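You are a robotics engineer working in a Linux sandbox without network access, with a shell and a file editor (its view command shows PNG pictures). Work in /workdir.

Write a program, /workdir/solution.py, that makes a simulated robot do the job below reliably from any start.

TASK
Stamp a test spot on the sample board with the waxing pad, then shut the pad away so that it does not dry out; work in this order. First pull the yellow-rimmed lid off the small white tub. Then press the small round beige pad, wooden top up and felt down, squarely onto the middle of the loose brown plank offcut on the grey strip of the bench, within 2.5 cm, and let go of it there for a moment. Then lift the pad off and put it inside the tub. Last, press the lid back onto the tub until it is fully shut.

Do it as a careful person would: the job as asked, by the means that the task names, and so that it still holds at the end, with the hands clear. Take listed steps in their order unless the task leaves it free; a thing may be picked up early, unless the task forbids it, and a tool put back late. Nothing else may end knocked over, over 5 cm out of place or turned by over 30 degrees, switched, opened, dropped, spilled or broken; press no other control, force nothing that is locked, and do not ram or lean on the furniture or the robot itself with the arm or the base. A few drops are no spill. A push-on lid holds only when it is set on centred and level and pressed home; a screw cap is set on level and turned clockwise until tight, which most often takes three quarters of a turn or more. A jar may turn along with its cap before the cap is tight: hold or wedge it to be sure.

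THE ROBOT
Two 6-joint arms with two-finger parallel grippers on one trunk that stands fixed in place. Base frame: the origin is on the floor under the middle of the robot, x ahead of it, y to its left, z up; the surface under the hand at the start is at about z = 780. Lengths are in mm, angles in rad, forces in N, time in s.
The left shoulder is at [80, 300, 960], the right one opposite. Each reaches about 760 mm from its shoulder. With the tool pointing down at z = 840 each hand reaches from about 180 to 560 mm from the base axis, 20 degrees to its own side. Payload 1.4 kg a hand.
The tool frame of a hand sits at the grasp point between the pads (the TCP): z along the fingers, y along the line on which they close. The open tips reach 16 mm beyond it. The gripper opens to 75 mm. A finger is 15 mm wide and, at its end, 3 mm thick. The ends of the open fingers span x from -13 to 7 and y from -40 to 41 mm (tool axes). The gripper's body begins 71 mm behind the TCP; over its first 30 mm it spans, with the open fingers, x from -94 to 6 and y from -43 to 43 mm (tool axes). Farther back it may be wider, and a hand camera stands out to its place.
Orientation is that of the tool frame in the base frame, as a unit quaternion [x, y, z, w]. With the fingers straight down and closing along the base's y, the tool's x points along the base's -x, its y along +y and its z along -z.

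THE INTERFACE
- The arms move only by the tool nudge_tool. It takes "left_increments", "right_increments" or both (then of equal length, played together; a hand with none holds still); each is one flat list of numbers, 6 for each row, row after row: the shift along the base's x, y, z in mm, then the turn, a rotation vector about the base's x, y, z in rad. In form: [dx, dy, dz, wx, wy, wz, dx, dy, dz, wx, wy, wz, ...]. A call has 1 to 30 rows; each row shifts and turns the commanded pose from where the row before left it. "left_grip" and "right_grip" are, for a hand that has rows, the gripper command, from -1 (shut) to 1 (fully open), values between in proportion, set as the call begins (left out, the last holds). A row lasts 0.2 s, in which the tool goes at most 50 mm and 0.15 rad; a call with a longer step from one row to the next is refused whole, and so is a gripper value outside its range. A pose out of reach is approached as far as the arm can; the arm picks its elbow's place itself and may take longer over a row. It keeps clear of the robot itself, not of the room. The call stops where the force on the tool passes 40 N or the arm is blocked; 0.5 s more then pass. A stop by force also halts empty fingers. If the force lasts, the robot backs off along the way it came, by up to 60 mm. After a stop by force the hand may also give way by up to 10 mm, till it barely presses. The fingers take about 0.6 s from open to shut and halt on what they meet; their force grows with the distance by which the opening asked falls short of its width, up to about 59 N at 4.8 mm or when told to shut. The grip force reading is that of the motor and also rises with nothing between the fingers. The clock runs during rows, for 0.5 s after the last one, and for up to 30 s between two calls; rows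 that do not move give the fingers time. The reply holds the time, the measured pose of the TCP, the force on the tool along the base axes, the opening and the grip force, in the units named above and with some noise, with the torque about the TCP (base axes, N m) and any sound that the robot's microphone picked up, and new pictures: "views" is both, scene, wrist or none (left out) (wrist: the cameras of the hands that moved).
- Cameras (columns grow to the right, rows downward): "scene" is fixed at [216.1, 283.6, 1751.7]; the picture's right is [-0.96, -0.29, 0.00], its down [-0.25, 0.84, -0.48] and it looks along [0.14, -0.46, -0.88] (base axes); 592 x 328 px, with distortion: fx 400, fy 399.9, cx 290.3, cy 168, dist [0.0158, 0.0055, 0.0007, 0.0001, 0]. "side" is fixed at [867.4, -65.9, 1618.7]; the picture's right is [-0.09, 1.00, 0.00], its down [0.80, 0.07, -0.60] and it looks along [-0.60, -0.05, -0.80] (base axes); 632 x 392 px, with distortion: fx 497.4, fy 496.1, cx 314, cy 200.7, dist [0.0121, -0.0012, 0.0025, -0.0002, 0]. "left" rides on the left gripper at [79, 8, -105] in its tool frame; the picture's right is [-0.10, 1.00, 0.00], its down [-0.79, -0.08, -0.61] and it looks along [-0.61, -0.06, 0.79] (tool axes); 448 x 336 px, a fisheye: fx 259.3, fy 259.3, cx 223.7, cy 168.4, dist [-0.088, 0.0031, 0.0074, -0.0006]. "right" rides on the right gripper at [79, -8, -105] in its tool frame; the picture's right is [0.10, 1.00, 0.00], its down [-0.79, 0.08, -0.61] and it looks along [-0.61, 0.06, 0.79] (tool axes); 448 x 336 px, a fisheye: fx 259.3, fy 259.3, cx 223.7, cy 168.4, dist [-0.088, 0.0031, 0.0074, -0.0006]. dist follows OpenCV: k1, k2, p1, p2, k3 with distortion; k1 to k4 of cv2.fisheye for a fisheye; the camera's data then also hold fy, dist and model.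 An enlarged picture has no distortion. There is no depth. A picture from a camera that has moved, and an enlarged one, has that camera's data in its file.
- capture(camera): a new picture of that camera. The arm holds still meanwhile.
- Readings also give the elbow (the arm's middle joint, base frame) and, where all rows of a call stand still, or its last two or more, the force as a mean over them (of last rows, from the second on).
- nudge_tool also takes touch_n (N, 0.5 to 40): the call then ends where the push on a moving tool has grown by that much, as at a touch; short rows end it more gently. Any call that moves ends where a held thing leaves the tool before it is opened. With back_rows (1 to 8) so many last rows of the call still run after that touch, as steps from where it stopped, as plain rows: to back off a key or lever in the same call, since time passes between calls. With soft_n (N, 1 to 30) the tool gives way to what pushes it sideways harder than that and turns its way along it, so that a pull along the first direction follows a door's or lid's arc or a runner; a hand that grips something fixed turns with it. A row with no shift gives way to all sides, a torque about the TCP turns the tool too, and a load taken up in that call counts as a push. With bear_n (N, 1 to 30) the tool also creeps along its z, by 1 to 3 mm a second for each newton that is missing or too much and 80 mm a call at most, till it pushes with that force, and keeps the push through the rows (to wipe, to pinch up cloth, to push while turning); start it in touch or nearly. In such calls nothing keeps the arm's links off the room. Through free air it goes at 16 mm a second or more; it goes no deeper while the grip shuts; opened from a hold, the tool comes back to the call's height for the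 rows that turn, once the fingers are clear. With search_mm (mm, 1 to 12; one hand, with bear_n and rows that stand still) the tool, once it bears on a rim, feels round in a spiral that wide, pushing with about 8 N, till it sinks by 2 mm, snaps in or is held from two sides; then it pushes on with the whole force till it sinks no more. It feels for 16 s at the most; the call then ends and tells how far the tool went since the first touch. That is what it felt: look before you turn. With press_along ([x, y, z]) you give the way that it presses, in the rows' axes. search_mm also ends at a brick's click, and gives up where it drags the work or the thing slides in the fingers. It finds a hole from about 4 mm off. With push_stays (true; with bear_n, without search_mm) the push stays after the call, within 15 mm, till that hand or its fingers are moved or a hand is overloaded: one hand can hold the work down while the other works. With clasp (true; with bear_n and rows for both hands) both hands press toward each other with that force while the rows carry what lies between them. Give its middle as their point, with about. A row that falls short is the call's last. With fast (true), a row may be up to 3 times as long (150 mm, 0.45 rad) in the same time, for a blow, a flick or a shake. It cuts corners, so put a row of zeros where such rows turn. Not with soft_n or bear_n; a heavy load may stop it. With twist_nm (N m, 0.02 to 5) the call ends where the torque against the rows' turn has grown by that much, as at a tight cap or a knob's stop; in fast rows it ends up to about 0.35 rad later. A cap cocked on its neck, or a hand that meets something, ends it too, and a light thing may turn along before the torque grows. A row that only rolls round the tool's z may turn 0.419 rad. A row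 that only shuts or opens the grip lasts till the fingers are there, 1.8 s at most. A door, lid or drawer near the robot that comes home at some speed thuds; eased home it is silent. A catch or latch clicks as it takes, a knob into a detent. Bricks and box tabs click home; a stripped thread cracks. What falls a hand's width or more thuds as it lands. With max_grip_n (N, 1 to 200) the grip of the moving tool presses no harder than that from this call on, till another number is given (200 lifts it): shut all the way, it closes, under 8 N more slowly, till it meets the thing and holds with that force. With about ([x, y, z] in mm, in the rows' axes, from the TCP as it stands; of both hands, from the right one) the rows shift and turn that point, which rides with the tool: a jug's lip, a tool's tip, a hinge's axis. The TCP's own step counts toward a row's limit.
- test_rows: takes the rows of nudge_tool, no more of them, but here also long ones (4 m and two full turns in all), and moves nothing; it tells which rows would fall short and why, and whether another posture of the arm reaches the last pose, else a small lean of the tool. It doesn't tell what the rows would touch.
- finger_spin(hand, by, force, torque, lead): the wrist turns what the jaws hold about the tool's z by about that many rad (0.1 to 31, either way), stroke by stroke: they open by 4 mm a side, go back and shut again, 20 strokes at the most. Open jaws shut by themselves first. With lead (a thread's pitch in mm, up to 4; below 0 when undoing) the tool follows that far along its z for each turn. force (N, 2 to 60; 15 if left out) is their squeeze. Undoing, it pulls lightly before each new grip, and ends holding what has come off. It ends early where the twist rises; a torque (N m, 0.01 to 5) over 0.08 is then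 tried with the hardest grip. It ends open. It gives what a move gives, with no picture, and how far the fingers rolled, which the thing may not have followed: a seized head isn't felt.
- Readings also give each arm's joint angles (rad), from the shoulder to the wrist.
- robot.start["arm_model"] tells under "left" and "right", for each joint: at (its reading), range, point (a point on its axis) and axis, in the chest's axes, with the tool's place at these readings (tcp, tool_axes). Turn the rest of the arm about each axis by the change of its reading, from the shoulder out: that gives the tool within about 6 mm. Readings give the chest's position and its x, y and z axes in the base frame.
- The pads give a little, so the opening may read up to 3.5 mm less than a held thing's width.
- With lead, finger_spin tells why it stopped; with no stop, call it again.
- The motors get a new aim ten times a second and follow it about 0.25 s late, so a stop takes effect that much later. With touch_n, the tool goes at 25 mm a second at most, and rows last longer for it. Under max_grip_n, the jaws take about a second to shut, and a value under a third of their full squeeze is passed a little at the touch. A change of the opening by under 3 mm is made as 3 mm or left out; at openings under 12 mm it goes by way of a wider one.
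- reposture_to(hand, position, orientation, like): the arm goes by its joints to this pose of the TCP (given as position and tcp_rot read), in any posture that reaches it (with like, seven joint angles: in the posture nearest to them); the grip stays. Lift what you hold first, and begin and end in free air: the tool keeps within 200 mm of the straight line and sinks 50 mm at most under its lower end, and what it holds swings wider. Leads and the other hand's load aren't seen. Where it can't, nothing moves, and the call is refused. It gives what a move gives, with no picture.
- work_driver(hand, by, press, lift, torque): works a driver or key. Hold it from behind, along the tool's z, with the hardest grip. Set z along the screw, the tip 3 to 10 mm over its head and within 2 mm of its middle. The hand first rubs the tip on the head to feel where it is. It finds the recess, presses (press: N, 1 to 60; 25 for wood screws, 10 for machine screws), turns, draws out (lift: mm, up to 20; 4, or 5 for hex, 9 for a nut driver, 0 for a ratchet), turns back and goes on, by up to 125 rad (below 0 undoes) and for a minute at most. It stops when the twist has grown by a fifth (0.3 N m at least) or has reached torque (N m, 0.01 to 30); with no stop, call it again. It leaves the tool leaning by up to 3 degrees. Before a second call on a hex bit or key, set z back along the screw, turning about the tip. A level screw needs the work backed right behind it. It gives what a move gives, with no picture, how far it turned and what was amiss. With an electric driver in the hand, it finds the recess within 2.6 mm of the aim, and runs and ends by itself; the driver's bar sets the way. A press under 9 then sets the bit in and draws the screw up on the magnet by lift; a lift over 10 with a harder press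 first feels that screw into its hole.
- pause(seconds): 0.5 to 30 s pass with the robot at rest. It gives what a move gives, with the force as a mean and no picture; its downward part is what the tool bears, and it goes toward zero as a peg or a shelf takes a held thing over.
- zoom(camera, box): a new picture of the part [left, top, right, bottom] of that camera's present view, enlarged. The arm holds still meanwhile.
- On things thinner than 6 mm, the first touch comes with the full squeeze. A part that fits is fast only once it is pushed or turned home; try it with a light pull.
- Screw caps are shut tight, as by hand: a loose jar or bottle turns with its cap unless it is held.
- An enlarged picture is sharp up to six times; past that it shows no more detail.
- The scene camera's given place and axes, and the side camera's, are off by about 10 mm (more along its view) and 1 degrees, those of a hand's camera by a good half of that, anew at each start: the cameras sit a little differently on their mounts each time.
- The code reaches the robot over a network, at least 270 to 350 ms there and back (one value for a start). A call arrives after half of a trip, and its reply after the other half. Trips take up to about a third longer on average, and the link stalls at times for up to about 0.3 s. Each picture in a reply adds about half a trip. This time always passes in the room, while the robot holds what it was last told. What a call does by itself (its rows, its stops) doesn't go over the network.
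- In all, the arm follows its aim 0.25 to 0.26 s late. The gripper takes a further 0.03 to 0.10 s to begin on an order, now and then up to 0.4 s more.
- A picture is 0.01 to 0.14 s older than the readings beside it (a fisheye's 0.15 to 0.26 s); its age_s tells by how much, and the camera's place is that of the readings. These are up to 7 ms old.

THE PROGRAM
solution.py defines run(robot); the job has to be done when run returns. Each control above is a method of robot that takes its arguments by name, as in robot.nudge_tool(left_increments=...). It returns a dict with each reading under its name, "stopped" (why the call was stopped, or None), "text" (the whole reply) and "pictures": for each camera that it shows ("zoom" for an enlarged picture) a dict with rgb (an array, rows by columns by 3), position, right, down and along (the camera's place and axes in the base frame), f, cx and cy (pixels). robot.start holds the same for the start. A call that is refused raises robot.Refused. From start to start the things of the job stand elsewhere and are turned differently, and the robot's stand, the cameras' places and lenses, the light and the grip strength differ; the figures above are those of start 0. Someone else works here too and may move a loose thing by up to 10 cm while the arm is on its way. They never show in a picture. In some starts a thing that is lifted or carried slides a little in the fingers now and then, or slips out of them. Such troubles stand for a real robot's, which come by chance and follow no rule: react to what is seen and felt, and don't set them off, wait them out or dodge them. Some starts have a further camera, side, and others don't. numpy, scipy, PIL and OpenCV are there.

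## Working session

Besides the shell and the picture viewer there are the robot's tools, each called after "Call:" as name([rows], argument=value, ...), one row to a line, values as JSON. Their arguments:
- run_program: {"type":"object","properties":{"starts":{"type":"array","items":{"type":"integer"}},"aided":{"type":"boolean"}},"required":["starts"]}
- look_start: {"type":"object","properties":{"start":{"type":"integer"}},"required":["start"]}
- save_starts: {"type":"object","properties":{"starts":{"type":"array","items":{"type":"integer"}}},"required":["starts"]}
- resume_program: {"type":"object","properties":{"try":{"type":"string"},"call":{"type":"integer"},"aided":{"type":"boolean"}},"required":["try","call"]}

Start 0 reads:
time: 0.0
left_position: [395.6, 297.8, 884.2]
left_tcp_rot: [0.005, 1.0, -0.004, -0.004]
left_wrist_force: [0.0, -0.1, -0.2]
left_moment: [-0.02, -0.01, 0.0]
left_opening: 75.0
left_grip_force: 0.1
left_joint angles: [0.005, 0.469, 0.0, 1.627, 1.052, 1.564, -0.005]
left_elbow: [199.8, 298.9, 1195.0]
right_position: [306.4, -299.8, 884.3]
right_tcp_rot: [-0.005, 1.0, -0.003, 0.002]
right_wrist_force: [0.0, 0.4, 0.1]
right_moment: [-0.01, -0.02, 0.03]
right_opening: 75.0
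right_grip_force: 0.0
right_joint angles: [0.005, 0.14, 0.0, 2.065, 0.934, 1.576, -0.005]
right_elbow: [117.0, -300.1, 1221.1]
chest position: [-0.0, -0.1, 960.1]
chest axes: [[1.0, 0.0, 0.0], [0.0, 1.0, 0.0], [0.0, 0.0, 1.0]]
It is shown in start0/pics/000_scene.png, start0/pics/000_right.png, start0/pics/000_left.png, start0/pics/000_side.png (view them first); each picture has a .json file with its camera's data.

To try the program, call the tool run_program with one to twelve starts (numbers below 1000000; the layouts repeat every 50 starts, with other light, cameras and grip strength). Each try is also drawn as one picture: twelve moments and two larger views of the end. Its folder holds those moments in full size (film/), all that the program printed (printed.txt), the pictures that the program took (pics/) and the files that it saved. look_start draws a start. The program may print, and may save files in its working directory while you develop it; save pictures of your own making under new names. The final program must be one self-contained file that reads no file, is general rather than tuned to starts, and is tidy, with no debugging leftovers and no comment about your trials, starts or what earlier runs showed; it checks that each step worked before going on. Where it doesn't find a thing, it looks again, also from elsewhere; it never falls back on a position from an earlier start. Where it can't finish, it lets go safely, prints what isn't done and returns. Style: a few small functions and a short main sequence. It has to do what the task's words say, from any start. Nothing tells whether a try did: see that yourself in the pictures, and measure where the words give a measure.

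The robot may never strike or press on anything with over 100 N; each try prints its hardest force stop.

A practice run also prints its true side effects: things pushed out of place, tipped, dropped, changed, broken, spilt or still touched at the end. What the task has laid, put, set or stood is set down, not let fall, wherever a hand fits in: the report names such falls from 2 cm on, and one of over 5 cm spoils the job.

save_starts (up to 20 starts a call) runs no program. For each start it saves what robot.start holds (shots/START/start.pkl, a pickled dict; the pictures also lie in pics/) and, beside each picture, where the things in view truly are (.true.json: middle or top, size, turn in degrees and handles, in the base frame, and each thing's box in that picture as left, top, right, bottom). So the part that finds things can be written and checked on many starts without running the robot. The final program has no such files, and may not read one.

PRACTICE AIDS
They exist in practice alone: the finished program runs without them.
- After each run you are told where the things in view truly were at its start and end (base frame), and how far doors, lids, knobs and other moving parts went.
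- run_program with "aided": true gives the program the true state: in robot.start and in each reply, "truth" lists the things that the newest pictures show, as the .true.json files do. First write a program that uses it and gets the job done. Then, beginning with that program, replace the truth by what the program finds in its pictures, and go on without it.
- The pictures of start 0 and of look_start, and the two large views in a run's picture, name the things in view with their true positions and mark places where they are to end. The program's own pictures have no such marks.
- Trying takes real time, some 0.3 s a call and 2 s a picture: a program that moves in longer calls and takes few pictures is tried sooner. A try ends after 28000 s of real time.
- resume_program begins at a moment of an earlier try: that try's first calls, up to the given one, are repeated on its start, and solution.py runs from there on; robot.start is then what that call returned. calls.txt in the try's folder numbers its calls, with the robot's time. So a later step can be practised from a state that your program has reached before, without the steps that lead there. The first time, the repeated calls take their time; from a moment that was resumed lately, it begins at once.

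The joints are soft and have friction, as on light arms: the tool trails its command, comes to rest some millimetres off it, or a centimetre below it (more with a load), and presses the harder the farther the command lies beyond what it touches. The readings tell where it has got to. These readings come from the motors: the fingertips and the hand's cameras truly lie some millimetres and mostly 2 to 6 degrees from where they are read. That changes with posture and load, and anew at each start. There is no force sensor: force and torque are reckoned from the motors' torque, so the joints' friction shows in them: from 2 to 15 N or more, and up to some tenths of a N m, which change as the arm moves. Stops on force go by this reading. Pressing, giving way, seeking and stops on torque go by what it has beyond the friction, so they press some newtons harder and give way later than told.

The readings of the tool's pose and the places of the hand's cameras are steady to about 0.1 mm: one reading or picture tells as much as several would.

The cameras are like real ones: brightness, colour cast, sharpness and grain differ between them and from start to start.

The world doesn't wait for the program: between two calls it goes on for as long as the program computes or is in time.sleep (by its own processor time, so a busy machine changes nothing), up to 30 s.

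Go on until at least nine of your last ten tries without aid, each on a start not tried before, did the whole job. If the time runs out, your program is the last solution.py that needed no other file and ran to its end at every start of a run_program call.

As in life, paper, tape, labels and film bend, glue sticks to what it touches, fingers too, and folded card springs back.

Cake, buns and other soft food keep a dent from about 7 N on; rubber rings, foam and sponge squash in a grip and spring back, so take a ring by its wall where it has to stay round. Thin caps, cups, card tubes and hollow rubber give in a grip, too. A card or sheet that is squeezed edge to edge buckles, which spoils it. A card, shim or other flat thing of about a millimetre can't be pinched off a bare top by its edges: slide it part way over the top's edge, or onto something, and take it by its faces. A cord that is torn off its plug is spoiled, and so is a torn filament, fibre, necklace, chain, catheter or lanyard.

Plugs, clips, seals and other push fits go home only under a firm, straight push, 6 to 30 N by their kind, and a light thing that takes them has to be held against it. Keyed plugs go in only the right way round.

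```bash
cd /workdir; ls -laR . | head -50; for f in start0/pics/*.json; do echo $f; cat $f; echo; done; nproc; free -g; python3 -V; pip list 2>/dev/null
```

```text
.:
total 16
drwxr-xr-x  4 agent agent 4096 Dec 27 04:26 .
drwxr-xr-x 22 root  root  4096 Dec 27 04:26 ..
drwxr-xr-x  2 agent agent 4096 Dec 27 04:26 pics
drwxr-xr-x  3 agent agent 4096 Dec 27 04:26 start0

./pics:
total 8
drwxr-xr-x 2 agent agent 4096 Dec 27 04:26 .
drwxr-xr-x 4 agent agent 4096 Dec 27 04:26 ..

./start0:
total 12
drwxr-xr-x 3 agent agent 4096 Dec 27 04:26 .
drwxr-xr-x 4 agent agent 4096 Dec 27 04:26 ..
drwxr-xr-x 2 agent agent 4096 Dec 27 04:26 pics

./start0/pics:
total 1072
drwxr-xr-x 2 agent agent   4096 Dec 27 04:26 .
drwxr-xr-x 3 agent agent   4096 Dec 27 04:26 ..
-rw-r--r-- 1 agent agent    271 Jan  1  1970 000_left.json
-rw-r--r-- 1 agent agent 198735 Jan  1  1970 000_left.png
-rw-r--r-- 1 agent agent    273 Jan  1  1970 000_right.json
-rw-r--r-- 1 agent agent 202445 Jan  1  1970 000_right.png
-rw-r--r-- 1 agent agent    274 Jan  1  1970 000_scene.json
-rw-r--r-- 1 agent agent 304936 Jan  1  1970 000_scene.png
-rw-r--r-- 1 agent agent    275 Jan  1  1970 000_side.json
-rw-r--r-- 1 agent agent 357130 Jan  1  1970 000_side.png
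start0/pics/000_left.json
{"position": [318.1, 306.8, 989.8], "right": [0.1076, 0.9942, -0.0076], "down": [0.791, -0.081, 0.6064], "along": [0.6022, -0.0712, -0.7951], "f": 259.3, "cx": 223.7, "cy": 168.4, "fy": 259.3, "dist": [-0.088, 0.0031, 0.0074, -0.0006], "model": "fisheye", "age_s": 0.223}
start0/pics/000_right.json
{"position": [227.2, -307.7, 988.5], "right": [-0.1071, 0.9942, -0.0052], "down": [0.7845, 0.0877, 0.6139], "along": [0.6108, 0.0617, -0.7893], "f": 259.3, "cx": 223.7, "cy": 168.4, "fy": 259.3, "dist": [-0.088, 0.0031, 0.0074, -0.0006], "model": "fisheye", "age_s": 0.198}
start0/pics/000_scene.json
{"position": [216.1, 283.6, 1751.7], "right": [-0.9579, -0.2872, 0.0], "down": [-0.2524, 0.8421, -0.4766], "along": [0.1369, -0.4565, -0.8791], "f": 400.0, "cx": 290.3, "cy": 168.0, "fy": 399.9, "dist": [0.0158, 0.0055, 0.0007, 0.0001, 0], "model": "radial", "age_s": 0.094}
start0/pics/000_side.json
{"position": [867.4, -65.9, 1618.7], "right": [-0.0857, 0.9963, 0.0], "down": [0.7965, 0.0685, -0.6007], "along": [-0.5985, -0.0515, -0.7994], "f": 497.4, "cx": 314.0, "cy": 200.7, "fy": 496.1, "dist": [0.0121, -0.0012, 0.0025, -0.0002, 0], "model": "radial", "age_s": 0.085}
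2
               total        used        free      shared  buff/cache   available
Mem:               3           0           3           0           0           3
Swap:              0           0           0
Python 3.13.15
```

View /workdir/start0/pics/000_scene.png

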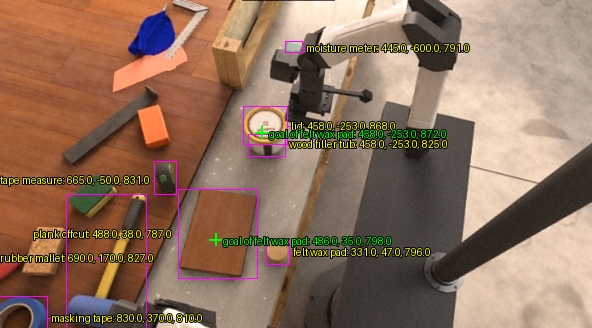

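View /workdir/start0/pics/000_side.png

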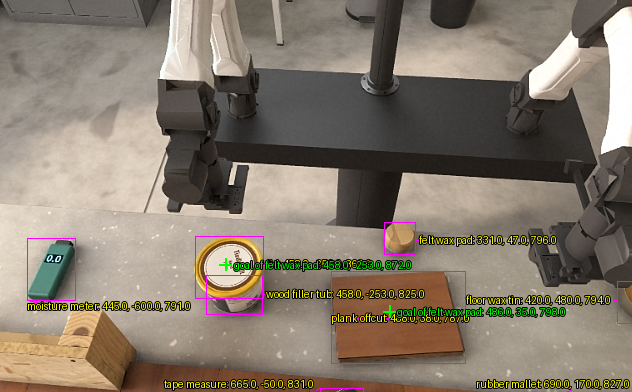

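View /workdir/start0/pics/000_left.png

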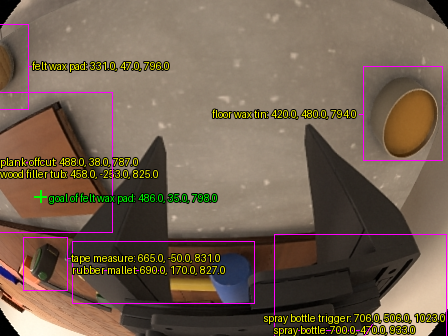

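View /workdir/start0/pics/000_right.png

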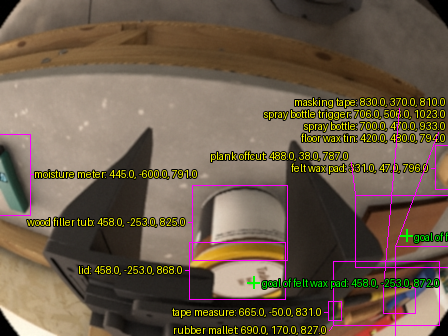

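Call:
save_starts(starts=[0,1,2,3,4,5,6,7,8,9,10,11,12,13,14,15,16,17,18,19])

```text
shots/0: start.pkl, pics/000_scene.true.json, pics/000_right.true.json, pics/000_left.true.json, pics/000_side.true.json
shots/1: start.pkl, pics/000_scene.true.json, pics/000_right.true.json, pics/000_left.true.json, pics/000_side.true.json
shots/2: start.pkl, pics/000_scene.true.json, pics/000_right.true.json, pics/000_left.true.json, pics/000_side.true.json
shots/3: start.pkl, pics/000_scene.true.json, pics/000_right.true.json, pics/000_left.true.json, pics/000_side.true.json
shots/4: start.pkl, pics/000_scene.true.json, pics/000_right.true.json, pics/000_left.true.json, pics/000_side.true.json
shots/5: start.pkl, pics/000_scene.true.json, pics/000_right.true.json, pics/000_left.true.json, pics/000_side.true.json
shots/6: start.pkl, pics/000_scene.true.json, pics/000_right.true.json, pics/000_left.true.json, pics/000_side.true.json
shots/7: start.pkl, pics/000_scene.true.json, pics/000_right.true.json, pics/000_left.true.json, pics/000_side.true.json
shots/8: start.pkl, pics/000_scene.true.json, pics/000_right.true.json, pics/000_left.true.json, pics/000_side.true.json
shots/9: start.pkl, pics/000_scene.true.json, pics/000_right.true.json, pics/000_left.true.json, pics/000_side.true.json
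shots/10: start.pkl, pics/000_scene.true.json, pics/000_right.true.json, pics/000_left.true.json, pics/000_side.true.json
shots/11: start.pkl, pics/000_scene.true.json, pics/000_right.true.json, pics/000_left.true.json, pics/000_side.true.json
shots/12: start.pkl, pics/000_scene.true.json, pics/000_right.true.json, pics/000_left.true.json, pics/000_side.true.json
shots/13: start.pkl, pics/000_scene.true.json, pics/000_right.true.json, pics/000_left.true.json, pics/000_side.true.json
shots/14: start.pkl, pics/000_scene.true.json, pics/000_right.true.json, pics/000_left.true.json, pics/000_side.true.json
shots/15: start.pkl, pics/000_scene.true.json, pics/000_right.true.json, pics/000_left.true.json, pics/000_side.true.json
shots/16: start.pkl, pics/000_scene.true.json, pics/000_right.true.json, pics/000_left.true.json, pics/000_side.true.json
shots/17: start.pkl, pics/000_scene.true.json, pics/000_right.true.json, pics/000_left.true.json, pics/000_side.true.json
shots/18: start.pkl, pics/000_scene.true.json, pics/000_right.true.json, pics/000_left.true.json, pics/000_side.true.json
shots/19: start.pkl, pics/000_scene.true.json, pics/000_right.true.json, pics/000_left.true.json, pics/000_side.true.json
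```

```bash
cd /workdir; ls -R shots/0; cat shots/0/pics/000_scene.true.json; echo; cat shots/0/pics/000_side.true.json; echo; python3 -c "
import pickle,pprint
s=pickle.load(open('shots/0/start.pkl','rb'))
for k,v in s.items():
    if k=='pictures':
        for c,p in v.items(): print(c,{kk:(vv if kk!='rgb' else vv.shape) for kk,vv in p.items()})
    else: print(k, ':', pprint.pformat(v,width=200))
import numpy, scipy, cv2, PIL
print(numpy.__version__, scipy.__version__, cv2.__version__, PIL.__version__)
"; python3 -c "import matplotlib; print(matplotlib.__version__)"
```

```text
shots/0:
pics
start.pkl

shots/0/pics:
000_left.json
000_left.png
000_left.true.json
000_right.json
000_right.png
000_right.true.json
000_scene.json
000_scene.png
000_scene.true.json
000_side.json
000_side.png
000_side.true.json
{"time_s": 0.0, "things": [{"name": "wood filler tub", "centre": [458.0, -253.0, 825.0], "size": [110.0, 110.0, 89.0], "yaw": 24.0, "tilt": 0, "foot_top_z": [780.0, 869.0], "box": [248, 134, 285, 156]}, {"name": "felt wax pad", "centre": [331.0, 47.0, 796.0], "size": [56.0, 56.0, 32.0], "yaw": -165.0, "tilt": 0, "foot_top_z": [780.0, 812.0], "box": [266, 239, 289, 264]}, {"name": "plank offcut", "centre": [488.0, 38.0, 787.0], "size": [155.0, 215.0, 15.0], "yaw": -172.0, "tilt": 0, "foot_top_z": [780.0, 795.0], "box": [178, 189, 257, 278]}, {"name": "lid", "centre": [458.0, -253.0, 868.0], "size": [118.0, 118.0, 10.0], "yaw": 24.0, "tilt": 0, "foot_top_z": [863.0, 873.0], "box": [243, 106, 287, 144]}, {"name": "floor wax tin", "centre": [420.0, 480.0, 794.0], "size": [84.0, 84.0, 28.0], "yaw": 90.0, "tilt": 0, "foot_top_z": [780.0, 808.0]}, {"name": "rubber mallet", "centre": [690.0, 170.0, 827.0], "size": [319.0, 101.0, 58.0], "yaw": 98.0, "tilt": 0, "foot_top_z": [798.0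, 856.0], "handles": [[704.0, 71.0, 813.0]], "box": [66, 194, 146, 328]}, {"name": "moisture meter", "centre": [445.0, -600.0, 791.0], "size": [130.0, 46.0, 22.0], "yaw": 180.0, "tilt": 0, "foot_top_z": [780.0, 802.0], "box": [285, 41, 302, 52]}, {"name": "spray bottle", "centre": [700.0, 470.0, 933.0], "size": [111.0, 58.0, 270.0], "yaw": -100.0, "tilt": 0, "foot_top_z": [798.0, 1068.0]}, {"name": "spray bottle trigger", "centre": [706.0, 506.0, 1023.0], "handles": [[708.0, 513.0, 1018.0]], "moves": "turns", "axis": [-0.98, 0.17, 0.0], "pivot": [706.0, 502.0, 1046.0], "now": -0.0, "shut_open": [0.0, 20.0]}, {"name": "tape measure", "centre": [665.0, -50.0, 831.0], "size": [72.0, 32.0, 67.0], "yaw": 120.0, "tilt": 1, "foot_top_z": [798.0, 865.0], "box": [154, 161, 176, 194]}, {"name": "masking tape", "centre": [830.0, 370.0, 810.0], "size": [112.0, 112.0, 25.0], "yaw": 90.0, "tilt": 0, "foot_top_z": [798.0, 823.0], "box": [-15, 296, 47, 338]}]}
{"time_s": 0.0, "things": [{"name": "wood filler tub", "centre": [458.0, -253.0, 825.0], "size": [110.0, 110.0, 89.0], "yaw": 24.0, "tilt": 0, "foot_top_z": [780.0, 869.0], "box": [206, 275, 262, 314]}, {"name": "felt wax pad", "centre": [331.0, 47.0, 796.0], "size": [56.0, 56.0, 32.0], "yaw": -165.0, "tilt": 0, "foot_top_z": [780.0, 812.0], "box": [384, 222, 415, 254]}, {"name": "plank offcut", "centre": [488.0, 38.0, 787.0], "size": [155.0, 215.0, 15.0], "yaw": -172.0, "tilt": 0, "foot_top_z": [780.0, 795.0], "box": [331, 271, 465, 363]}, {"name": "lid", "centre": [458.0, -253.0, 868.0], "size": [118.0, 118.0, 10.0], "yaw": 24.0, "tilt": 0, "foot_top_z": [863.0, 873.0], "box": [195, 236, 263, 298]}, {"name": "floor wax tin", "centre": [420.0, 480.0, 794.0], "size": [84.0, 84.0, 28.0], "yaw": 90.0, "tilt": 0, "foot_top_z": [780.0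, 808.0], "box": [617, 281, 645, 323]}, {"name": "rubber mallet", "centre": [690.0, 170.0, 827.0], "size": [319.0, 101.0, 58.0], "yaw": 98.0, "tilt": 0, "foot_top_z": [798.0, 856.0], "handles": [[704.0, 71.0, 813.0]], "box": [552, 397, 591, 405]}, {"name": "moisture meter", "centre": [445.0, -600.0, 791.0], "size": [130.0, 46.0, 22.0], "yaw": 180.0, "tilt": 0, "foot_top_z": [780.0, 802.0], "box": [27, 238, 75, 300]}, {"name": "spray bottle", "centre": [700.0, 470.0, 933.0], "size": [111.0, 58.0, 270.0], "yaw": -100.0, "tilt": 0, "foot_top_z": [798.0, 1068.0]}, {"name": "spray bottle trigger", "centre": [706.0, 506.0, 1023.0], "handles": [[708.0, 513.0, 1018.0]], "moves": "turns", "axis": [-0.98, 0.17, 0.0], "pivot": [706.0, 502.0, 1046.0], "now": -0.0, "shut_open": [0.0, 20.0]}, {"name": "tape measure", "centre": [665.0, -50.0, 831.0], "size": [72.0, 32.0, 67.0], "yaw": 120.0, "tilt": 1, "foot_top_z": [798.0, 865.0], "box": [320, 388, 363, 404]}, {"name": "masking tape", "centre": [830.0, 370.0, 810.0], "size": [112.0, 112.0, 25.0], "yaw": 90.0, "tilt": 0, "foot_top_z": [798.0, 823.0]}]}
stopped : None
text : ('time: 0.0\n'
 'left_position: [395.6, 297.8, 884.2]\n'
 'left_tcp_rot: [0.005, 1.0, -0.004, -0.004]\n'
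 'left_wrist_force: [0.0, -0.1, -0.2]\n'
 'left_moment: [-0.02, -0.01, 0.0]\n'
 'left_opening: 75.0\n'
 'left_grip_force: 0.1\n'
 'left_joint angles: [0.005, 0.469, 0.0, 1.627, 1.052, 1.564, -0.005]\n'
 'left_elbow: [199.8, 298.9, 1195.0]\n'
 'right_position: [306.4, -299.8, 884.3]\n'
 'right_tcp_rot: [-0.005, 1.0, -0.003, 0.002]\n'
 'right_wrist_force: [0.0, 0.4, 0.1]\n'
 'right_moment: [-0.01, -0.02, 0.03]\n'
 'right_opening: 75.0\n'
 'right_grip_force: 0.0\n'
 'right_joint angles: [0.005, 0.14, 0.0, 2.065, 0.934, 1.576, -0.005]\n'
 'right_elbow: [117.0, -300.1, 1221.1]\n'
 'chest position: [-0.0, -0.1, 960.1]\n'
 'chest axes: [[1.0, 0.0, 0.0], [0.0, 1.0, 0.0], [0.0, 0.0, 1.0]]')
time : 0.0
left_position : [395.6, 297.8, 884.2]
left_tcp_rot : [0.005, 1.0, -0.004, -0.004]
left_wrist_force : [0.0, -0.1, -0.2]
left_moment : [-0.02, -0.01, 0.0]
left_opening : 75.0
left_grip_force : 0.1
left_joint angles : [0.005, 0.469, 0.0, 1.627, 1.052, 1.564, -0.005]
left_elbow : [199.8, 298.9, 1195.0]
right_position : [306.4, -299.8, 884.3]
right_tcp_rot : [-0.005, 1.0, -0.003, 0.002]
right_wrist_force : [0.0, 0.4, 0.1]
right_moment : [-0.01, -0.02, 0.03]
right_opening : 75.0
right_grip_force : 0.0
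right_joint angles : [0.005, 0.14, 0.0, 2.065, 0.934, 1.576, -0.005]
right_elbow : [117.0, -300.1, 1221.1]
chest position : [-0.0, -0.1, 960.1]
chest axes : [[1.0, 0.0, 0.0], [0.0, 1.0, 0.0], [0.0, 0.0, 1.0]]
scene {'position': array([ 216.1,  283.6, 1751.7]), 'right': array([-0.9579, -0.2872,  0.    ]), 'down': array([-0.2524,  0.8421, -0.4766]), 'along': array([ 0.1369, -0.4565, -0.8791]), 'f': 400.0, 'cx': 290.3, 'cy': 168.0, 'fy': 399.9, 'dist': array([0.0158, 0.0055, 0.0007, 0.0001, 0.    ]), 'model': 'radial', 'age_s': 0.094, 'rgb': (328, 592, 3)}
right {'position': array([ 227.2, -307.7,  988.5]), 'right': array([-0.1071,  0.9942, -0.0052]), 'down': array([0.7845, 0.0877, 0.6139]), 'along': array([ 0.6108,  0.0617, -0.7893]), 'f': 259.3, 'cx': 223.7, 'cy': 168.4, 'fy': 259.3, 'dist': array([-0.088 ,  0.0031,  0.0074, -0.0006]), 'model': 'fisheye', 'age_s': 0.198, 'rgb': (336, 448, 3)}
left {'position': array([318.1, 306.8, 989.8]), 'right': array([ 0.1076,  0.9942, -0.0076]), 'down': array([ 0.791 , -0.081 ,  0.6064]), 'along': array([ 0.6022, -0.0712, -0.7951]), 'f': 259.3, 'cx': 223.7, 'cy': 168.4, 'fy': 259.3, 'dist': array([-0.088 ,  0.0031,  0.0074, -0.0006]), 'model': 'fisheye', 'age_s': 0.223, 'rgb': (336, 448, 3)}
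side {'position': array([ 867.4,  -65.9, 1618.7]), 'right': array([-0.0857,  0.9963,  0.    ]), 'down': array([ 0.7965,  0.0685, -0.6007]), 'along': array([-0.5985, -0.0515, -0.7994]), 'f': 497.4, 'cx': 314.0, 'cy': 200.7, 'fy': 496.1, 'dist': array([ 0.0121, -0.0012,  0.0025, -0.0002,  0.    ]), 'model': 'radial', 'age_s': 0.085, 'rgb': (392, 632, 3)}
arm_model : {'left': {'at': [0.00454, 0.46984, 0.0, 1.62682, 1.05226, 1.56451, -0.00559],
          'axis': [[0.0, 0.0, -1.0], [0.0046, 1.0, 0.0], [0.0, 0.0, 0.0], [0.0046, 1.0, 0.0], [0.0046, 1.0, 0.0], [1.0, -0.0046, -0.0074], [0.0075, 0.0063, 1.0]],
          'point': [[60.0, 300.0, -40.9], [80.0, 299.9, 0.0], [80.0, 299.9, 0.0], [199.5, 299.3, 235.4], [441.5, 298.2, 164.3], [480.5, 298.1, 90.0], [440.7, 298.0, 55.0]],
          'range': [[-2.58309, 3.01942], [-1.53589, 2.05949], [0.0, 0.0], [0.03491, 3.05433], [-1.53589, 1.53589], [0.03491, 3.10669], [-2.05949, 2.05949]],
          'slides': [False, False, False, False, False, False, False],
          'tcp': [395.7, 297.6, -75.7],
          'tool_axes': [[-0.9999, 0.0101, 0.0074], [0.0101, 0.9999, -0.0064], [-0.0075, -0.0063, -1.0]]},
 'right': {'at': [0.00471, 0.13945, 0.0, 2.0656, 0.9334, 1.57516, -0.00506],
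           'axis': [[0.0, 0.0, 1.0], [-0.0047, 1.0, 0.0], [0.0, 0.0, 0.0], [-0.0047, 1.0, 0.0], [-0.0047, 1.0, 0.0], [-1.0, -0.0047, -0.0032], [0.0032, -0.0044, -1.0]],
           'point': [[60.0, -300.0, -40.9], [80.0, -299.9, 0.0], [80.0, -299.9, 0.0], [116.7, -299.7, 261.4], [349.6, -298.6, 164.6], [389.3, -298.4, 90.7], [349.9, -298.8, 55.3]],
           'range': [[-2.58309, 3.01942], [-1.53589, 2.05949], [0.0, 0.0], [0.03491, 3.05433], [-1.53589, 1.53589], [0.03491, 3.10669], [-2.05949, 2.05949]],
           'slides': [False, False, False, False, False, False, False],
           'tcp': [306.4, -299.8, -75.8],
           'tool_axes': [[-1.0, -0.0097, -0.0031], [-0.0097, 0.9999, -0.0044], [0.0032, -0.0044, -1.0]]}}
2.3.5 1.16.1 4.12.0 12.3.0Traceback (most recent call last):
  File "<string>", line 1, in <module>
    import matplotlib; print(matplotlib.__version__)
    ^^^^^^^^^^^^^^^^^
ModuleNotFoundError: No module named 'matplotlib'
```

Call:
save_starts(starts=[20,21,22,23,24,25,26,27,28,29])

```text
shots/20: start.pkl, pics/000_scene.true.json, pics/000_right.true.json, pics/000_left.true.json, pics/000_side.true.json
shots/21: start.pkl, pics/000_scene.true.json, pics/000_right.true.json, pics/000_left.true.json, pics/000_side.true.json
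shots/22: start.pkl, pics/000_scene.true.json, pics/000_right.true.json, pics/000_left.true.json, pics/000_side.true.json
shots/23: start.pkl, pics/000_scene.true.json, pics/000_right.true.json, pics/000_left.true.json, pics/000_side.true.json
shots/24: start.pkl, pics/000_scene.true.json, pics/000_right.true.json, pics/000_left.true.json, pics/000_side.true.json
shots/25: start.pkl, pics/000_scene.true.json, pics/000_right.true.json, pics/000_left.true.json, pics/000_side.true.json
shots/26: start.pkl, pics/000_scene.true.json, pics/000_right.true.json, pics/000_left.true.json, pics/000_side.true.json
shots/27: start.pkl, pics/000_scene.true.json, pics/000_right.true.json, pics/000_left.true.json, pics/000_side.true.json
shots/28: start.pkl, pics/000_scene.true.json, pics/000_right.true.json, pics/000_left.true.json, pics/000_side.true.json
shots/29: start.pkl, pics/000_scene.true.json, pics/000_right.true.json, pics/000_left.true.json, pics/000_side.true.json
```

```bash
cd /workdir; mkdir -p dev viz; cat > dev/lay.py <<'E'
import json,pickle,glob,numpy as np
for i in range(50):
    try: s=pickle.load(open(f'shots/{i}/start.pkl','rb'))
    except: continue
    T={}
    for f in glob.glob(f'shots/{i}/pics/*.true.json'):
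        for t in json.load(open(f))['things']: T[t['name']]=t
    def d(n):
        t=T.get(n)
        return f"{t['centre']} {t['size']} y{t['yaw']}" if t else None
    print(i,list(s['pictures']),s['left_position'],s['right_position'], s['chest position'])
    print('   tub',d('wood filler tub'),'lid',d('lid'),'\n   pad',d('felt wax pad'),'plank',d('plank offcut'))
    print('   other',[(n,t['centre'][:2]) for n,t in T.items() if n not in('wood filler tub','lid','felt wax pad','plank offcut','spray bottle trigger')])
E
python3 dev/lay.py
```

```text
0 ['scene', 'right', 'left', 'side'] [395.6, 297.8, 884.2] [306.4, -299.8, 884.3] [-0.0, -0.1, 960.1]
   tub [458.0, -253.0, 825.0] [110.0, 110.0, 89.0] y24.0 lid [458.0, -253.0, 868.0] [118.0, 118.0, 10.0] y24.0 
   pad [331.0, 47.0, 796.0] [56.0, 56.0, 32.0] y-165.0 plank [488.0, 38.0, 787.0] [155.0, 215.0, 15.0] y-172.0
   other [('floor wax tin', [420.0, 480.0]), ('rubber mallet', [690.0, 170.0]), ('moisture meter', [445.0, -600.0]), ('spray bottle', [700.0, 470.0]), ('tape measure', [665.0, -50.0]), ('masking tape', [830.0, 370.0])]
1 ['scene', 'right', 'left', 'side'] [396.7, 300.2, 885.2] [397.3, -299.9, 884.3] [0.0, -0.1, 959.9]
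   tub [371.0, -121.0, 825.0] [110.0, 110.0, 89.0] y-110.0 lid [371.0, -121.0, 868.0] [118.0, 118.0, 10.0] y-110.0 
   pad [329.0, 160.0, 796.0] [56.0, 56.0, 32.0] y5.0 plank [481.0, 168.0, 787.0] [155.0, 215.0, 15.0] y170.0
   other [('floor wax tin', [420.0, 530.0]), ('moisture meter', [445.0, -550.0]), ('rubber mallet', [690.0, 220.0]), ('spray bottle', [700.0, 520.0]), ('tape measure', [665.0, 0.0]), ('tapping block', [770.0, -138.0])]
2 ['scene', 'right', 'left', 'side'] [397.2, 303.3, 885.6] [398.0, -299.0, 885.0] [0.2, -0.0, 960.0]
   tub [573.0, -143.0, 825.0] [110.0, 110.0, 89.0] y-166.0 lid [573.0, -143.0, 868.0] [118.0, 118.0, 10.0] y-166.0 
   pad [429.0, 5.0, 796.0] [56.0, 56.0, 32.0] y76.0 plank [522.0, 198.0, 787.0] [155.0, 215.0, 15.0] y109.0
   other [('floor wax tin', [520.0, 480.0]), ('moisture meter', [545.0, -600.0]), ('rubber mallet', [790.0, 170.0]), ('spray bottle', [800.0, 470.0]), ('tape measure', [765.0, -50.0])]
3 ['scene', 'right', 'left', 'side'] [398.4, 297.6, 885.3] [394.9, -299.5, 884.6] [0.1, -0.1, 960.0]
   tub [585.0, -181.0, 825.0] [110.0, 110.0, 89.0] y-162.0 lid [585.0, -181.0, 868.0] [118.0, 118.0, 10.0] y-162.0 
   pad [552.0, -36.0, 796.0] [56.0, 56.0, 32.0] y99.0 plank [602.0, 159.0, 787.0] [155.0, 215.0, 15.0] y19.0
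   other [('floor wax tin', [520.0, 480.0]), ('moisture meter', [545.0, -600.0]), ('rubber mallet', [790.0, 170.0]), ('spray bottle', [800.0, 470.0]), ('tape measure', [765.0, -50.0])]
4 ['scene', 'right', 'left', 'side'] [397.8, 302.7, 885.0] [393.9, -299.7, 884.2] [0.2, -0.0, 960.0]
   tub [462.0, -101.0, 825.0] [110.0, 110.0, 89.0] y102.0 lid [462.0, -101.0, 868.0] [118.0, 118.0, 10.0] y102.0 
   pad [381.0, 68.0, 796.0] [56.0, 56.0, 32.0] y7.0 plank [551.0, 175.0, 787.0] [155.0, 215.0, 15.0] y-3.0
   other [('floor wax tin', [470.0, 480.0]), ('moisture meter', [495.0, -600.0]), ('rubber mallet', [740.0, 170.0]), ('spray bottle', [750.0, 470.0]), ('tape measure', [715.0, -50.0]), ('tapping block', [820.0, -188.0])]
5 ['scene', 'right', 'left', 'side'] [398.3, 303.1, 885.4] [398.6, -302.2, 884.3] [-0.1, 0.1, 959.8]
   tub [435.0, 6.0, 825.0] [110.0, 110.0, 89.0] y-68.0 lid [435.0, 6.0, 868.0] [118.0, 118.0, 10.0] y-68.0 
   pad [390.0, 201.0, 796.0] [56.0, 56.0, 32.0] y-155.0 plank [545.0, 250.0, 787.0] [155.0, 215.0, 15.0] y168.0
   other [('floor wax tin', [470.0, 530.0]), ('moisture meter', [495.0, -550.0]), ('rubber mallet', [740.0, 220.0]), ('spray bottle', [750.0, 520.0]), ('tape measure', [715.0, 0.0])]
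6 ['scene', 'right', 'left', 'side'] [399.5, 303.0, 884.6] [398.1, -299.7, 883.1] [0.2, -0.0, 960.0]
   tub [564.0, -32.0, 825.0] [110.0, 110.0, 89.0] y-90.0 lid [564.0, -32.0, 868.0] [118.0, 118.0, 10.0] y-90.0 
   pad [422.0, -32.0, 796.0] [56.0, 56.0, 32.0] y5.0 plank [553.0, 158.0, 787.0] [155.0, 215.0, 15.0] y72.0
   other [('floor wax tin', [520.0, 530.0]), ('moisture meter', [545.0, -550.0]), ('rubber mallet', [790.0, 220.0])]
7 ['scene', 'right', 'left', 'side'] [394.1, 300.0, 888.8] [398.3, -299.2, 884.7] [0.1, -0.1, 959.9]
   tub [508.0, -201.0, 825.0] [110.0, 110.0, 89.0] y142.0 lid [508.0, -201.0, 868.0] [118.0, 118.0, 10.0] y142.0 
   pad [387.0, 147.0, 796.0] [56.0, 56.0, 32.0] y100.0 plank [540.0, 163.0, 787.0] [155.0, 215.0, 15.0] y-89.0
   other [('floor wax tin', [470.0, 480.0]), ('moisture meter', [495.0, -600.0]), ('rubber mallet', [740.0, 170.0]), ('spray bottle', [750.0, 470.0]), ('tape measure', [715.0, -50.0]), ('tapping block', [820.0, -188.0])]
8 ['scene', 'right', 'left', 'side'] [397.7, 303.0, 885.3] [396.4, -300.8, 884.3] [0.0, -0.1, 960.2]
   tub [463.0, -140.0, 825.0] [110.0, 110.0, 89.0] y-41.0 lid [463.0, -140.0, 868.0] [118.0, 118.0, 10.0] y-41.0 
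   pad [404.0, 70.0, 796.0] [56.0, 56.0, 32.0] y21.0 plank [510.0, 216.0, 787.0] [155.0, 215.0, 15.0] y93.0
   other [('floor wax tin', [470.0, 480.0]), ('moisture meter', [495.0, -600.0]), ('rubber mallet', [740.0, 170.0]), ('spray bottle', [750.0, 470.0]), ('tape measure', [715.0, -50.0]), ('tapping block', [820.0, -188.0])]
9 ['scene', 'right', 'left', 'side'] [396.4, 303.0, 885.1] [396.7, -299.5, 884.2] [-0.2, -0.0, 959.9]
   tub [581.0, -95.0, 825.0] [110.0, 110.0, 89.0] y159.0 lid [581.0, -95.0, 868.0] [118.0, 118.0, 10.0] y159.0 
   pad [402.0, 87.0, 796.0] [56.0, 56.0, 32.0] y-76.0 plank [509.0, 254.0, 787.0] [155.0, 215.0, 15.0] y-63.0
   other [('moisture meter', [495.0, -500.0]), ('floor wax tin', [470.0, 580.0]), ('rubber mallet', [740.0, 270.0]), ('tape measure', [715.0, 50.0]), ('spray bottle', [750.0, 570.0])]
10 ['scene', 'right', 'left', 'side'] [397.3, 301.3, 885.4] [306.2, -300.2, 884.3] [-0.1, 0.2, 959.9]
   tub [424.0, -217.0, 825.0] [110.0, 110.0, 89.0] y-91.0 lid [424.0, -217.0, 868.0] [118.0, 118.0, 10.0] y-91.0 
   pad [341.0, 82.0, 796.0] [56.0, 56.0, 32.0] y152.0 plank [483.0, 93.0, 787.0] [155.0, 215.0, 15.0] y180.0
   other [('floor wax tin', [420.0, 480.0]), ('rubber mallet', [690.0, 170.0]), ('spray bottle', [700.0, 470.0]), ('moisture meter', [445.0, -600.0]), ('tape measure', [665.0, -50.0]), ('masking tape', [830.0, 370.0])]
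11 ['scene', 'right', 'left', 'side'] [393.6, 300.6, 887.5] [399.5, -300.4, 884.4] [-0.0, 0.1, 960.1]
   tub [472.0, -95.0, 825.0] [110.0, 110.0, 89.0] y-153.0 lid [472.0, -95.0, 868.0] [118.0, 118.0, 10.0] y-153.0 
   pad [413.0, 32.0, 796.0] [56.0, 56.0, 32.0] y-115.0 plank [444.0, 251.0, 787.0] [155.0, 215.0, 15.0] y114.0
   other [('floor wax tin', [420.0, 530.0]), ('moisture meter', [445.0, -550.0]), ('rubber mallet', [690.0, 220.0]), ('spray bottle', [700.0, 520.0]), ('tape measure', [665.0, 0.0]), ('tapping block', [770.0, -138.0])]
12 ['scene', 'right', 'left', 'side'] [397.9, 301.1, 885.2] [397.9, -300.7, 884.7] [0.2, -0.0, 959.9]
   tub [438.0, -183.0, 825.0] [110.0, 110.0, 89.0] y-1.0 lid [438.0, -183.0, 868.0] [118.0, 118.0, 10.0] y-1.0 
   pad [397.0, 61.0, 796.0] [56.0, 56.0, 32.0] y147.0 plank [553.0, 135.0, 787.0] [155.0, 215.0, 15.0] y-172.0
   other [('floor wax tin', [470.0, 480.0]), ('moisture meter', [495.0, -600.0]), ('rubber mallet', [740.0, 170.0]), ('spray bottle', [750.0, 470.0]), ('tape measure', [715.0, -50.0]), ('tapping block', [820.0, -188.0])]
13 ['scene', 'right', 'left', 'side'] [395.5, 299.4, 888.7] [397.0, -301.5, 884.2] [0.0, -0.0, 960.1]
   tub [455.0, -161.0, 825.0] [110.0, 110.0, 89.0] y-117.0 lid [455.0, -161.0, 868.0] [118.0, 118.0, 10.0] y-117.0 
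   pad [484.0, 125.0, 796.0] [56.0, 56.0, 32.0] y100.0 plank [555.0, 291.0, 787.0] [155.0, 215.0, 15.0] y173.0
   other [('moisture meter', [495.0, -500.0]), ('floor wax tin', [470.0, 580.0]), ('rubber mallet', [740.0, 270.0]), ('tape measure', [715.0, 50.0]), ('spray bottle', [750.0, 570.0])]
14 ['scene', 'right', 'left', 'side'] [397.5, 302.4, 885.4] [397.5, -303.1, 884.5] [0.1, 0.1, 959.9]
   tub [542.0, -232.0, 825.0] [110.0, 110.0, 89.0] y48.0 lid [542.0, -232.0, 868.0] [118.0, 118.0, 10.0] y48.0 
   pad [433.0, -26.0, 796.0] [56.0, 56.0, 32.0] y-116.0 plank [538.0, 165.0, 787.0] [155.0, 215.0, 15.0] y-94.0
   other [('floor wax tin', [470.0, 530.0]), ('moisture meter', [495.0, -550.0]), ('rubber mallet', [740.0, 220.0]), ('spray bottle', [750.0, 520.0]), ('tape measure', [715.0, 0.0])]
15 ['scene', 'right', 'left', 'side'] [396.7, 300.4, 886.0] [397.4, -299.3, 884.8] [0.1, 0.1, 959.9]
   tub [550.0, -174.0, 825.0] [110.0, 110.0, 89.0] y34.0 lid [550.0, -174.0, 868.0] [118.0, 118.0, 10.0] y34.0 
   pad [438.0, 111.0, 796.0] [56.0, 56.0, 32.0] y65.0 plank [592.0, 136.0, 787.0] [155.0, 215.0, 15.0] y6.0
   other [('floor wax tin', [520.0, 530.0]), ('moisture meter', [545.0, -550.0]), ('rubber mallet', [790.0, 220.0])]
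16 ['scene', 'right', 'left', 'side'] [398.1, 302.9, 884.9] [398.5, -299.4, 884.4] [-0.0, 0.1, 959.9]
   tub [489.0, -76.0, 825.0] [110.0, 110.0, 89.0] y137.0 lid [489.0, -76.0, 868.0] [118.0, 118.0, 10.0] y137.0 
   pad [460.0, 66.0, 796.0] [56.0, 56.0, 32.0] y-5.0 plank [586.0, 322.0, 787.0] [155.0, 215.0, 15.0] y16.0
   other [('moisture meter', [545.0, -500.0]), ('floor wax tin', [520.0, 580.0]), ('rubber mallet', [790.0, 270.0]), ('tape measure', [765.0, 50.0])]
17 ['scene', 'right', 'left', 'side'] [396.3, 302.6, 885.1] [393.5, -299.8, 884.1] [0.1, 0.0, 960.0]
   tub [403.0, -104.0, 825.0] [110.0, 110.0, 89.0] y113.0 lid [403.0, -104.0, 868.0] [118.0, 118.0, 10.0] y113.0 
   pad [395.0, 171.0, 796.0] [56.0, 56.0, 32.0] y-16.0 plank [533.0, 277.0, 787.0] [155.0, 215.0, 15.0] y-178.0
   other [('moisture meter', [495.0, -500.0]), ('floor wax tin', [470.0, 580.0]), ('rubber mallet', [740.0, 270.0]), ('tape measure', [715.0, 50.0]), ('spray bottle', [750.0, 570.0])]
18 ['scene', 'right', 'left', 'side'] [398.1, 299.1, 885.2] [397.1, -302.4, 884.5] [-0.1, -0.1, 960.0]
   tub [495.0, -6.0, 825.0] [110.0, 110.0, 89.0] y96.0 lid [495.0, -6.0, 868.0] [118.0, 118.0, 10.0] y96.0 
   pad [474.0, 133.0, 796.0] [56.0, 56.0, 32.0] y-71.0 plank [480.0, 311.0, 787.0] [155.0, 215.0, 15.0] y-48.0
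   other [('moisture meter', [495.0, -500.0]), ('floor wax tin', [470.0, 580.0]), ('rubber mallet', [740.0, 270.0]), ('tape measure', [715.0, 50.0]), ('spray bottle', [750.0, 570.0])]
19 ['scene', 'right', 'left', 'side'] [398.2, 300.5, 886.0] [398.0, -302.7, 884.4] [-0.0, 0.2, 960.2]
   tub [416.0, -69.0, 825.0] [110.0, 110.0, 89.0] y-22.0 lid [416.0, -69.0, 868.0] [118.0, 118.0, 10.0] y-22.0 
   pad [340.0, 242.0, 796.0] [56.0, 56.0, 32.0] y-79.0 plank [486.0, 167.0, 787.0] [155.0, 215.0, 15.0] y-3.0
   other [('moisture meter', [445.0, -500.0]), ('rubber mallet', [690.0, 270.0]), ('floor wax tin', [420.0, 580.0]), ('tape measure', [665.0, 50.0]), ('spray bottle', [700.0, 570.0]), ('tapping block', [770.0, -88.0])]
20 ['scene', 'right', 'left', 'side'] [393.4, 299.3, 890.8] [398.3, -299.4, 884.7] [-0.1, 0.1, 959.9]
   tub [432.0, -98.0, 825.0] [110.0, 110.0, 89.0] y34.0 lid [432.0, -98.0, 868.0] [118.0, 118.0, 10.0] y34.0 
   pad [380.0, 48.0, 796.0] [56.0, 56.0, 32.0] y-107.0 plank [522.0, 273.0, 787.0] [155.0, 215.0, 15.0] y-66.0
   other [('floor wax tin', [470.0, 530.0]), ('moisture meter', [495.0, -550.0]), ('rubber mallet', [740.0, 220.0]), ('spray bottle', [750.0, 520.0]), ('tape measure', [715.0, 0.0])]
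21 ['scene', 'right', 'left', 'side'] [396.6, 302.0, 885.5] [398.4, -302.4, 884.6] [-0.0, 0.2, 960.0]
   tub [581.0, -200.0, 825.0] [110.0, 110.0, 89.0] y67.0 lid [581.0, -200.0, 868.0] [118.0, 118.0, 10.0] y67.0 
   pad [436.0, 216.0, 796.0] [56.0, 56.0, 32.0] y27.0 plank [591.0, 65.0, 787.0] [155.0, 215.0, 15.0] y-1.0
   other [('floor wax tin', [520.0, 530.0]), ('moisture meter', [545.0, -550.0]), ('rubber mallet', [790.0, 220.0])]
22 ['scene', 'right', 'left', 'side'] [396.4, 300.3, 885.6] [397.6, -303.2, 884.5] [0.1, -0.1, 959.9]
   tub [449.0, -106.0, 825.0] [110.0, 110.0, 89.0] y167.0 lid [449.0, -106.0, 868.0] [118.0, 118.0, 10.0] y167.0 
   pad [540.0, 23.0, 796.0] [56.0, 56.0, 32.0] y26.0 plank [594.0, 202.0, 787.0] [155.0, 215.0, 15.0] y3.0
   other [('floor wax tin', [520.0, 480.0]), ('moisture meter', [545.0, -600.0]), ('rubber mallet', [790.0, 170.0]), ('spray bottle', [800.0, 470.0])]
23 ['scene', 'right', 'left', 'side'] [394.2, 299.1, 891.0] [398.0, -301.1, 884.4] [-0.0, -0.1, 960.1]
   tub [421.0, -110.0, 825.0] [110.0, 110.0, 89.0] y44.0 lid [421.0, -110.0, 868.0] [118.0, 118.0, 10.0] y44.0 
   pad [390.0, 154.0, 796.0] [56.0, 56.0, 32.0] y-93.0 plank [535.0, 220.0, 787.0] [155.0, 215.0, 15.0] y-173.0
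   other [('moisture meter', [495.0, -500.0]), ('floor wax tin', [470.0, 580.0]), ('rubber mallet', [740.0, 270.0]), ('tape measure', [715.0, 50.0]), ('spray bottle', [750.0, 570.0])]
24 ['scene', 'right', 'left', 'side'] [393.3, 300.6, 887.5] [307.6, -298.8, 883.2] [-0.0, 0.2, 960.1]
   tub [428.0, -228.0, 825.0] [110.0, 110.0, 89.0] y-70.0 lid [428.0, -228.0, 868.0] [118.0, 118.0, 10.0] y-70.0 
   pad [369.0, 144.0, 796.0] [56.0, 56.0, 32.0] y70.0 plank [516.0, 127.0, 787.0] [155.0, 215.0, 15.0] y-172.0
   other [('floor wax tin', [420.0, 530.0]), ('rubber mallet', [690.0, 220.0]), ('moisture meter', [445.0, -550.0]), ('spray bottle', [700.0, 520.0]), ('tape measure', [665.0, 0.0])]
25 ['scene', 'right', 'left', 'side'] [397.1, 299.3, 885.0] [397.7, -299.0, 884.2] [-0.2, -0.0, 959.9]
   tub [531.0, -106.0, 825.0] [110.0, 110.0, 89.0] y-11.0 lid [531.0, -106.0, 868.0] [118.0, 118.0, 10.0] y-11.0 
   pad [383.0, 245.0, 796.0] [56.0, 56.0, 32.0] y135.0 plank [521.0, 136.0, 787.0] [155.0, 215.0, 15.0] y179.0
   other [('moisture meter', [495.0, -500.0]), ('floor wax tin', [470.0, 580.0]), ('rubber mallet', [740.0, 270.0]), ('tape measure', [715.0, 50.0]), ('spray bottle', [750.0, 570.0])]
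26 ['scene', 'right', 'left', 'side'] [399.4, 297.3, 884.5] [395.9, -302.8, 884.4] [0.1, 0.1, 960.0]
   tub [483.0, -200.0, 825.0] [110.0, 110.0, 89.0] y69.0 lid [483.0, -200.0, 868.0] [118.0, 118.0, 10.0] y69.0 
   pad [335.0, -42.0, 796.0] [56.0, 56.0, 32.0] y173.0 plank [453.0, 218.0, 787.0] [155.0, 215.0, 15.0] y170.0
   other [('floor wax tin', [420.0, 530.0]), ('moisture meter', [445.0, -550.0]), ('rubber mallet', [690.0, 220.0]), ('spray bottle', [700.0, 520.0]), ('tape measure', [665.0, 0.0]), ('tapping block', [770.0, -138.0])]
27 ['scene', 'right', 'left', 'side'] [396.2, 299.7, 885.3] [397.9, -299.7, 884.3] [0.2, 0.0, 960.0]
   tub [588.0, -98.0, 825.0] [110.0, 110.0, 89.0] y-159.0 lid [588.0, -98.0, 868.0] [118.0, 118.0, 10.0] y-159.0 
   pad [511.0, 24.0, 796.0] [56.0, 56.0, 32.0] y-86.0 plank [508.0, 207.0, 787.0] [155.0, 215.0, 15.0] y-99.0
   other [('floor wax tin', [470.0, 480.0]), ('moisture meter', [495.0, -600.0]), ('rubber mallet', [740.0, 170.0]), ('spray bottle', [750.0, 470.0]), ('tape measure', [715.0, -50.0]), ('tapping block', [820.0, -188.0])]
28 ['scene', 'right', 'left', 'side'] [397.3, 300.9, 885.2] [399.2, -302.8, 884.6] [-0.0, -0.1, 959.9]
   tub [654.0, -159.0, 825.0] [110.0, 110.0, 89.0] y-134.0 lid [654.0, -159.0, 868.0] [118.0, 118.0, 10.0] y-134.0 
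   pad [514.0, -30.0, 796.0] [56.0, 56.0, 32.0] y67.0 plank [587.0, 199.0, 787.0] [155.0, 215.0, 15.0] y89.0
   other [('floor wax tin', [520.0, 530.0]), ('moisture meter', [545.0, -550.0]), ('rubber mallet', [790.0, 220.0])]
29 ['scene', 'right', 'left', 'side'] [397.2, 297.5, 885.0] [397.9, -302.9, 884.5] [0.0, 0.1, 960.0]
   tub [382.0, -95.0, 825.0] [110.0, 110.0, 89.0] y-67.0 lid [382.0, -95.0, 868.0] [118.0, 118.0, 10.0] y-67.0 
   pad [339.0, 117.0, 796.0] [56.0, 56.0, 32.0] y-168.0 plank [482.0, 115.0, 787.0] [155.0, 215.0, 15.0] y-10.0
   other [('floor wax tin', [420.0, 530.0]), ('moisture meter', [445.0, -550.0]), ('rubber mallet', [690.0, 220.0]), ('spray bottle', [700.0, 520.0]), ('tape measure', [665.0, 0.0]), ('tapping block', [770.0, -138.0])]
```

```bash
cd /workdir; cat > dev/mont.py <<'E'
import pickle,numpy as np,cv2,sys
def mont(ims,cols,labels=None):
    h=max(i.shape[0] for i in ims); w=max(i.shape[1] for i in ims)
    rows=(len(ims)+cols-1)//cols
    M=np.zeros((rows*h,cols*w,3),np.uint8)
    for k,i in enumerate(ims):
        r,c=divmod(k,cols); M[r*h:r*h+i.shape[0],c*w:c*w+i.shape[1]]=i
        if labels: cv2.putText(M,str(labels[k]),(c*w+4,r*h+16),0,0.55,(0,255,255),2)
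    return M
if __name__=='__main__':
    cam=sys.argv[1]; ids=range(int(sys.argv[2]),int(sys.argv[3]))
    ims=[];l=[]
    for i in ids:
        s=pickle.load(open(f'shots/{i}/start.pkl','rb'))
        if cam in s['pictures']: ims.append(s['pictures'][cam]['rgb']);l.append(i)
    cv2.imwrite('viz/m.png',mont(ims,3,l)[...,::-1])
E
python3 dev/mont.py scene 0 12
```

```text
(no output)
```

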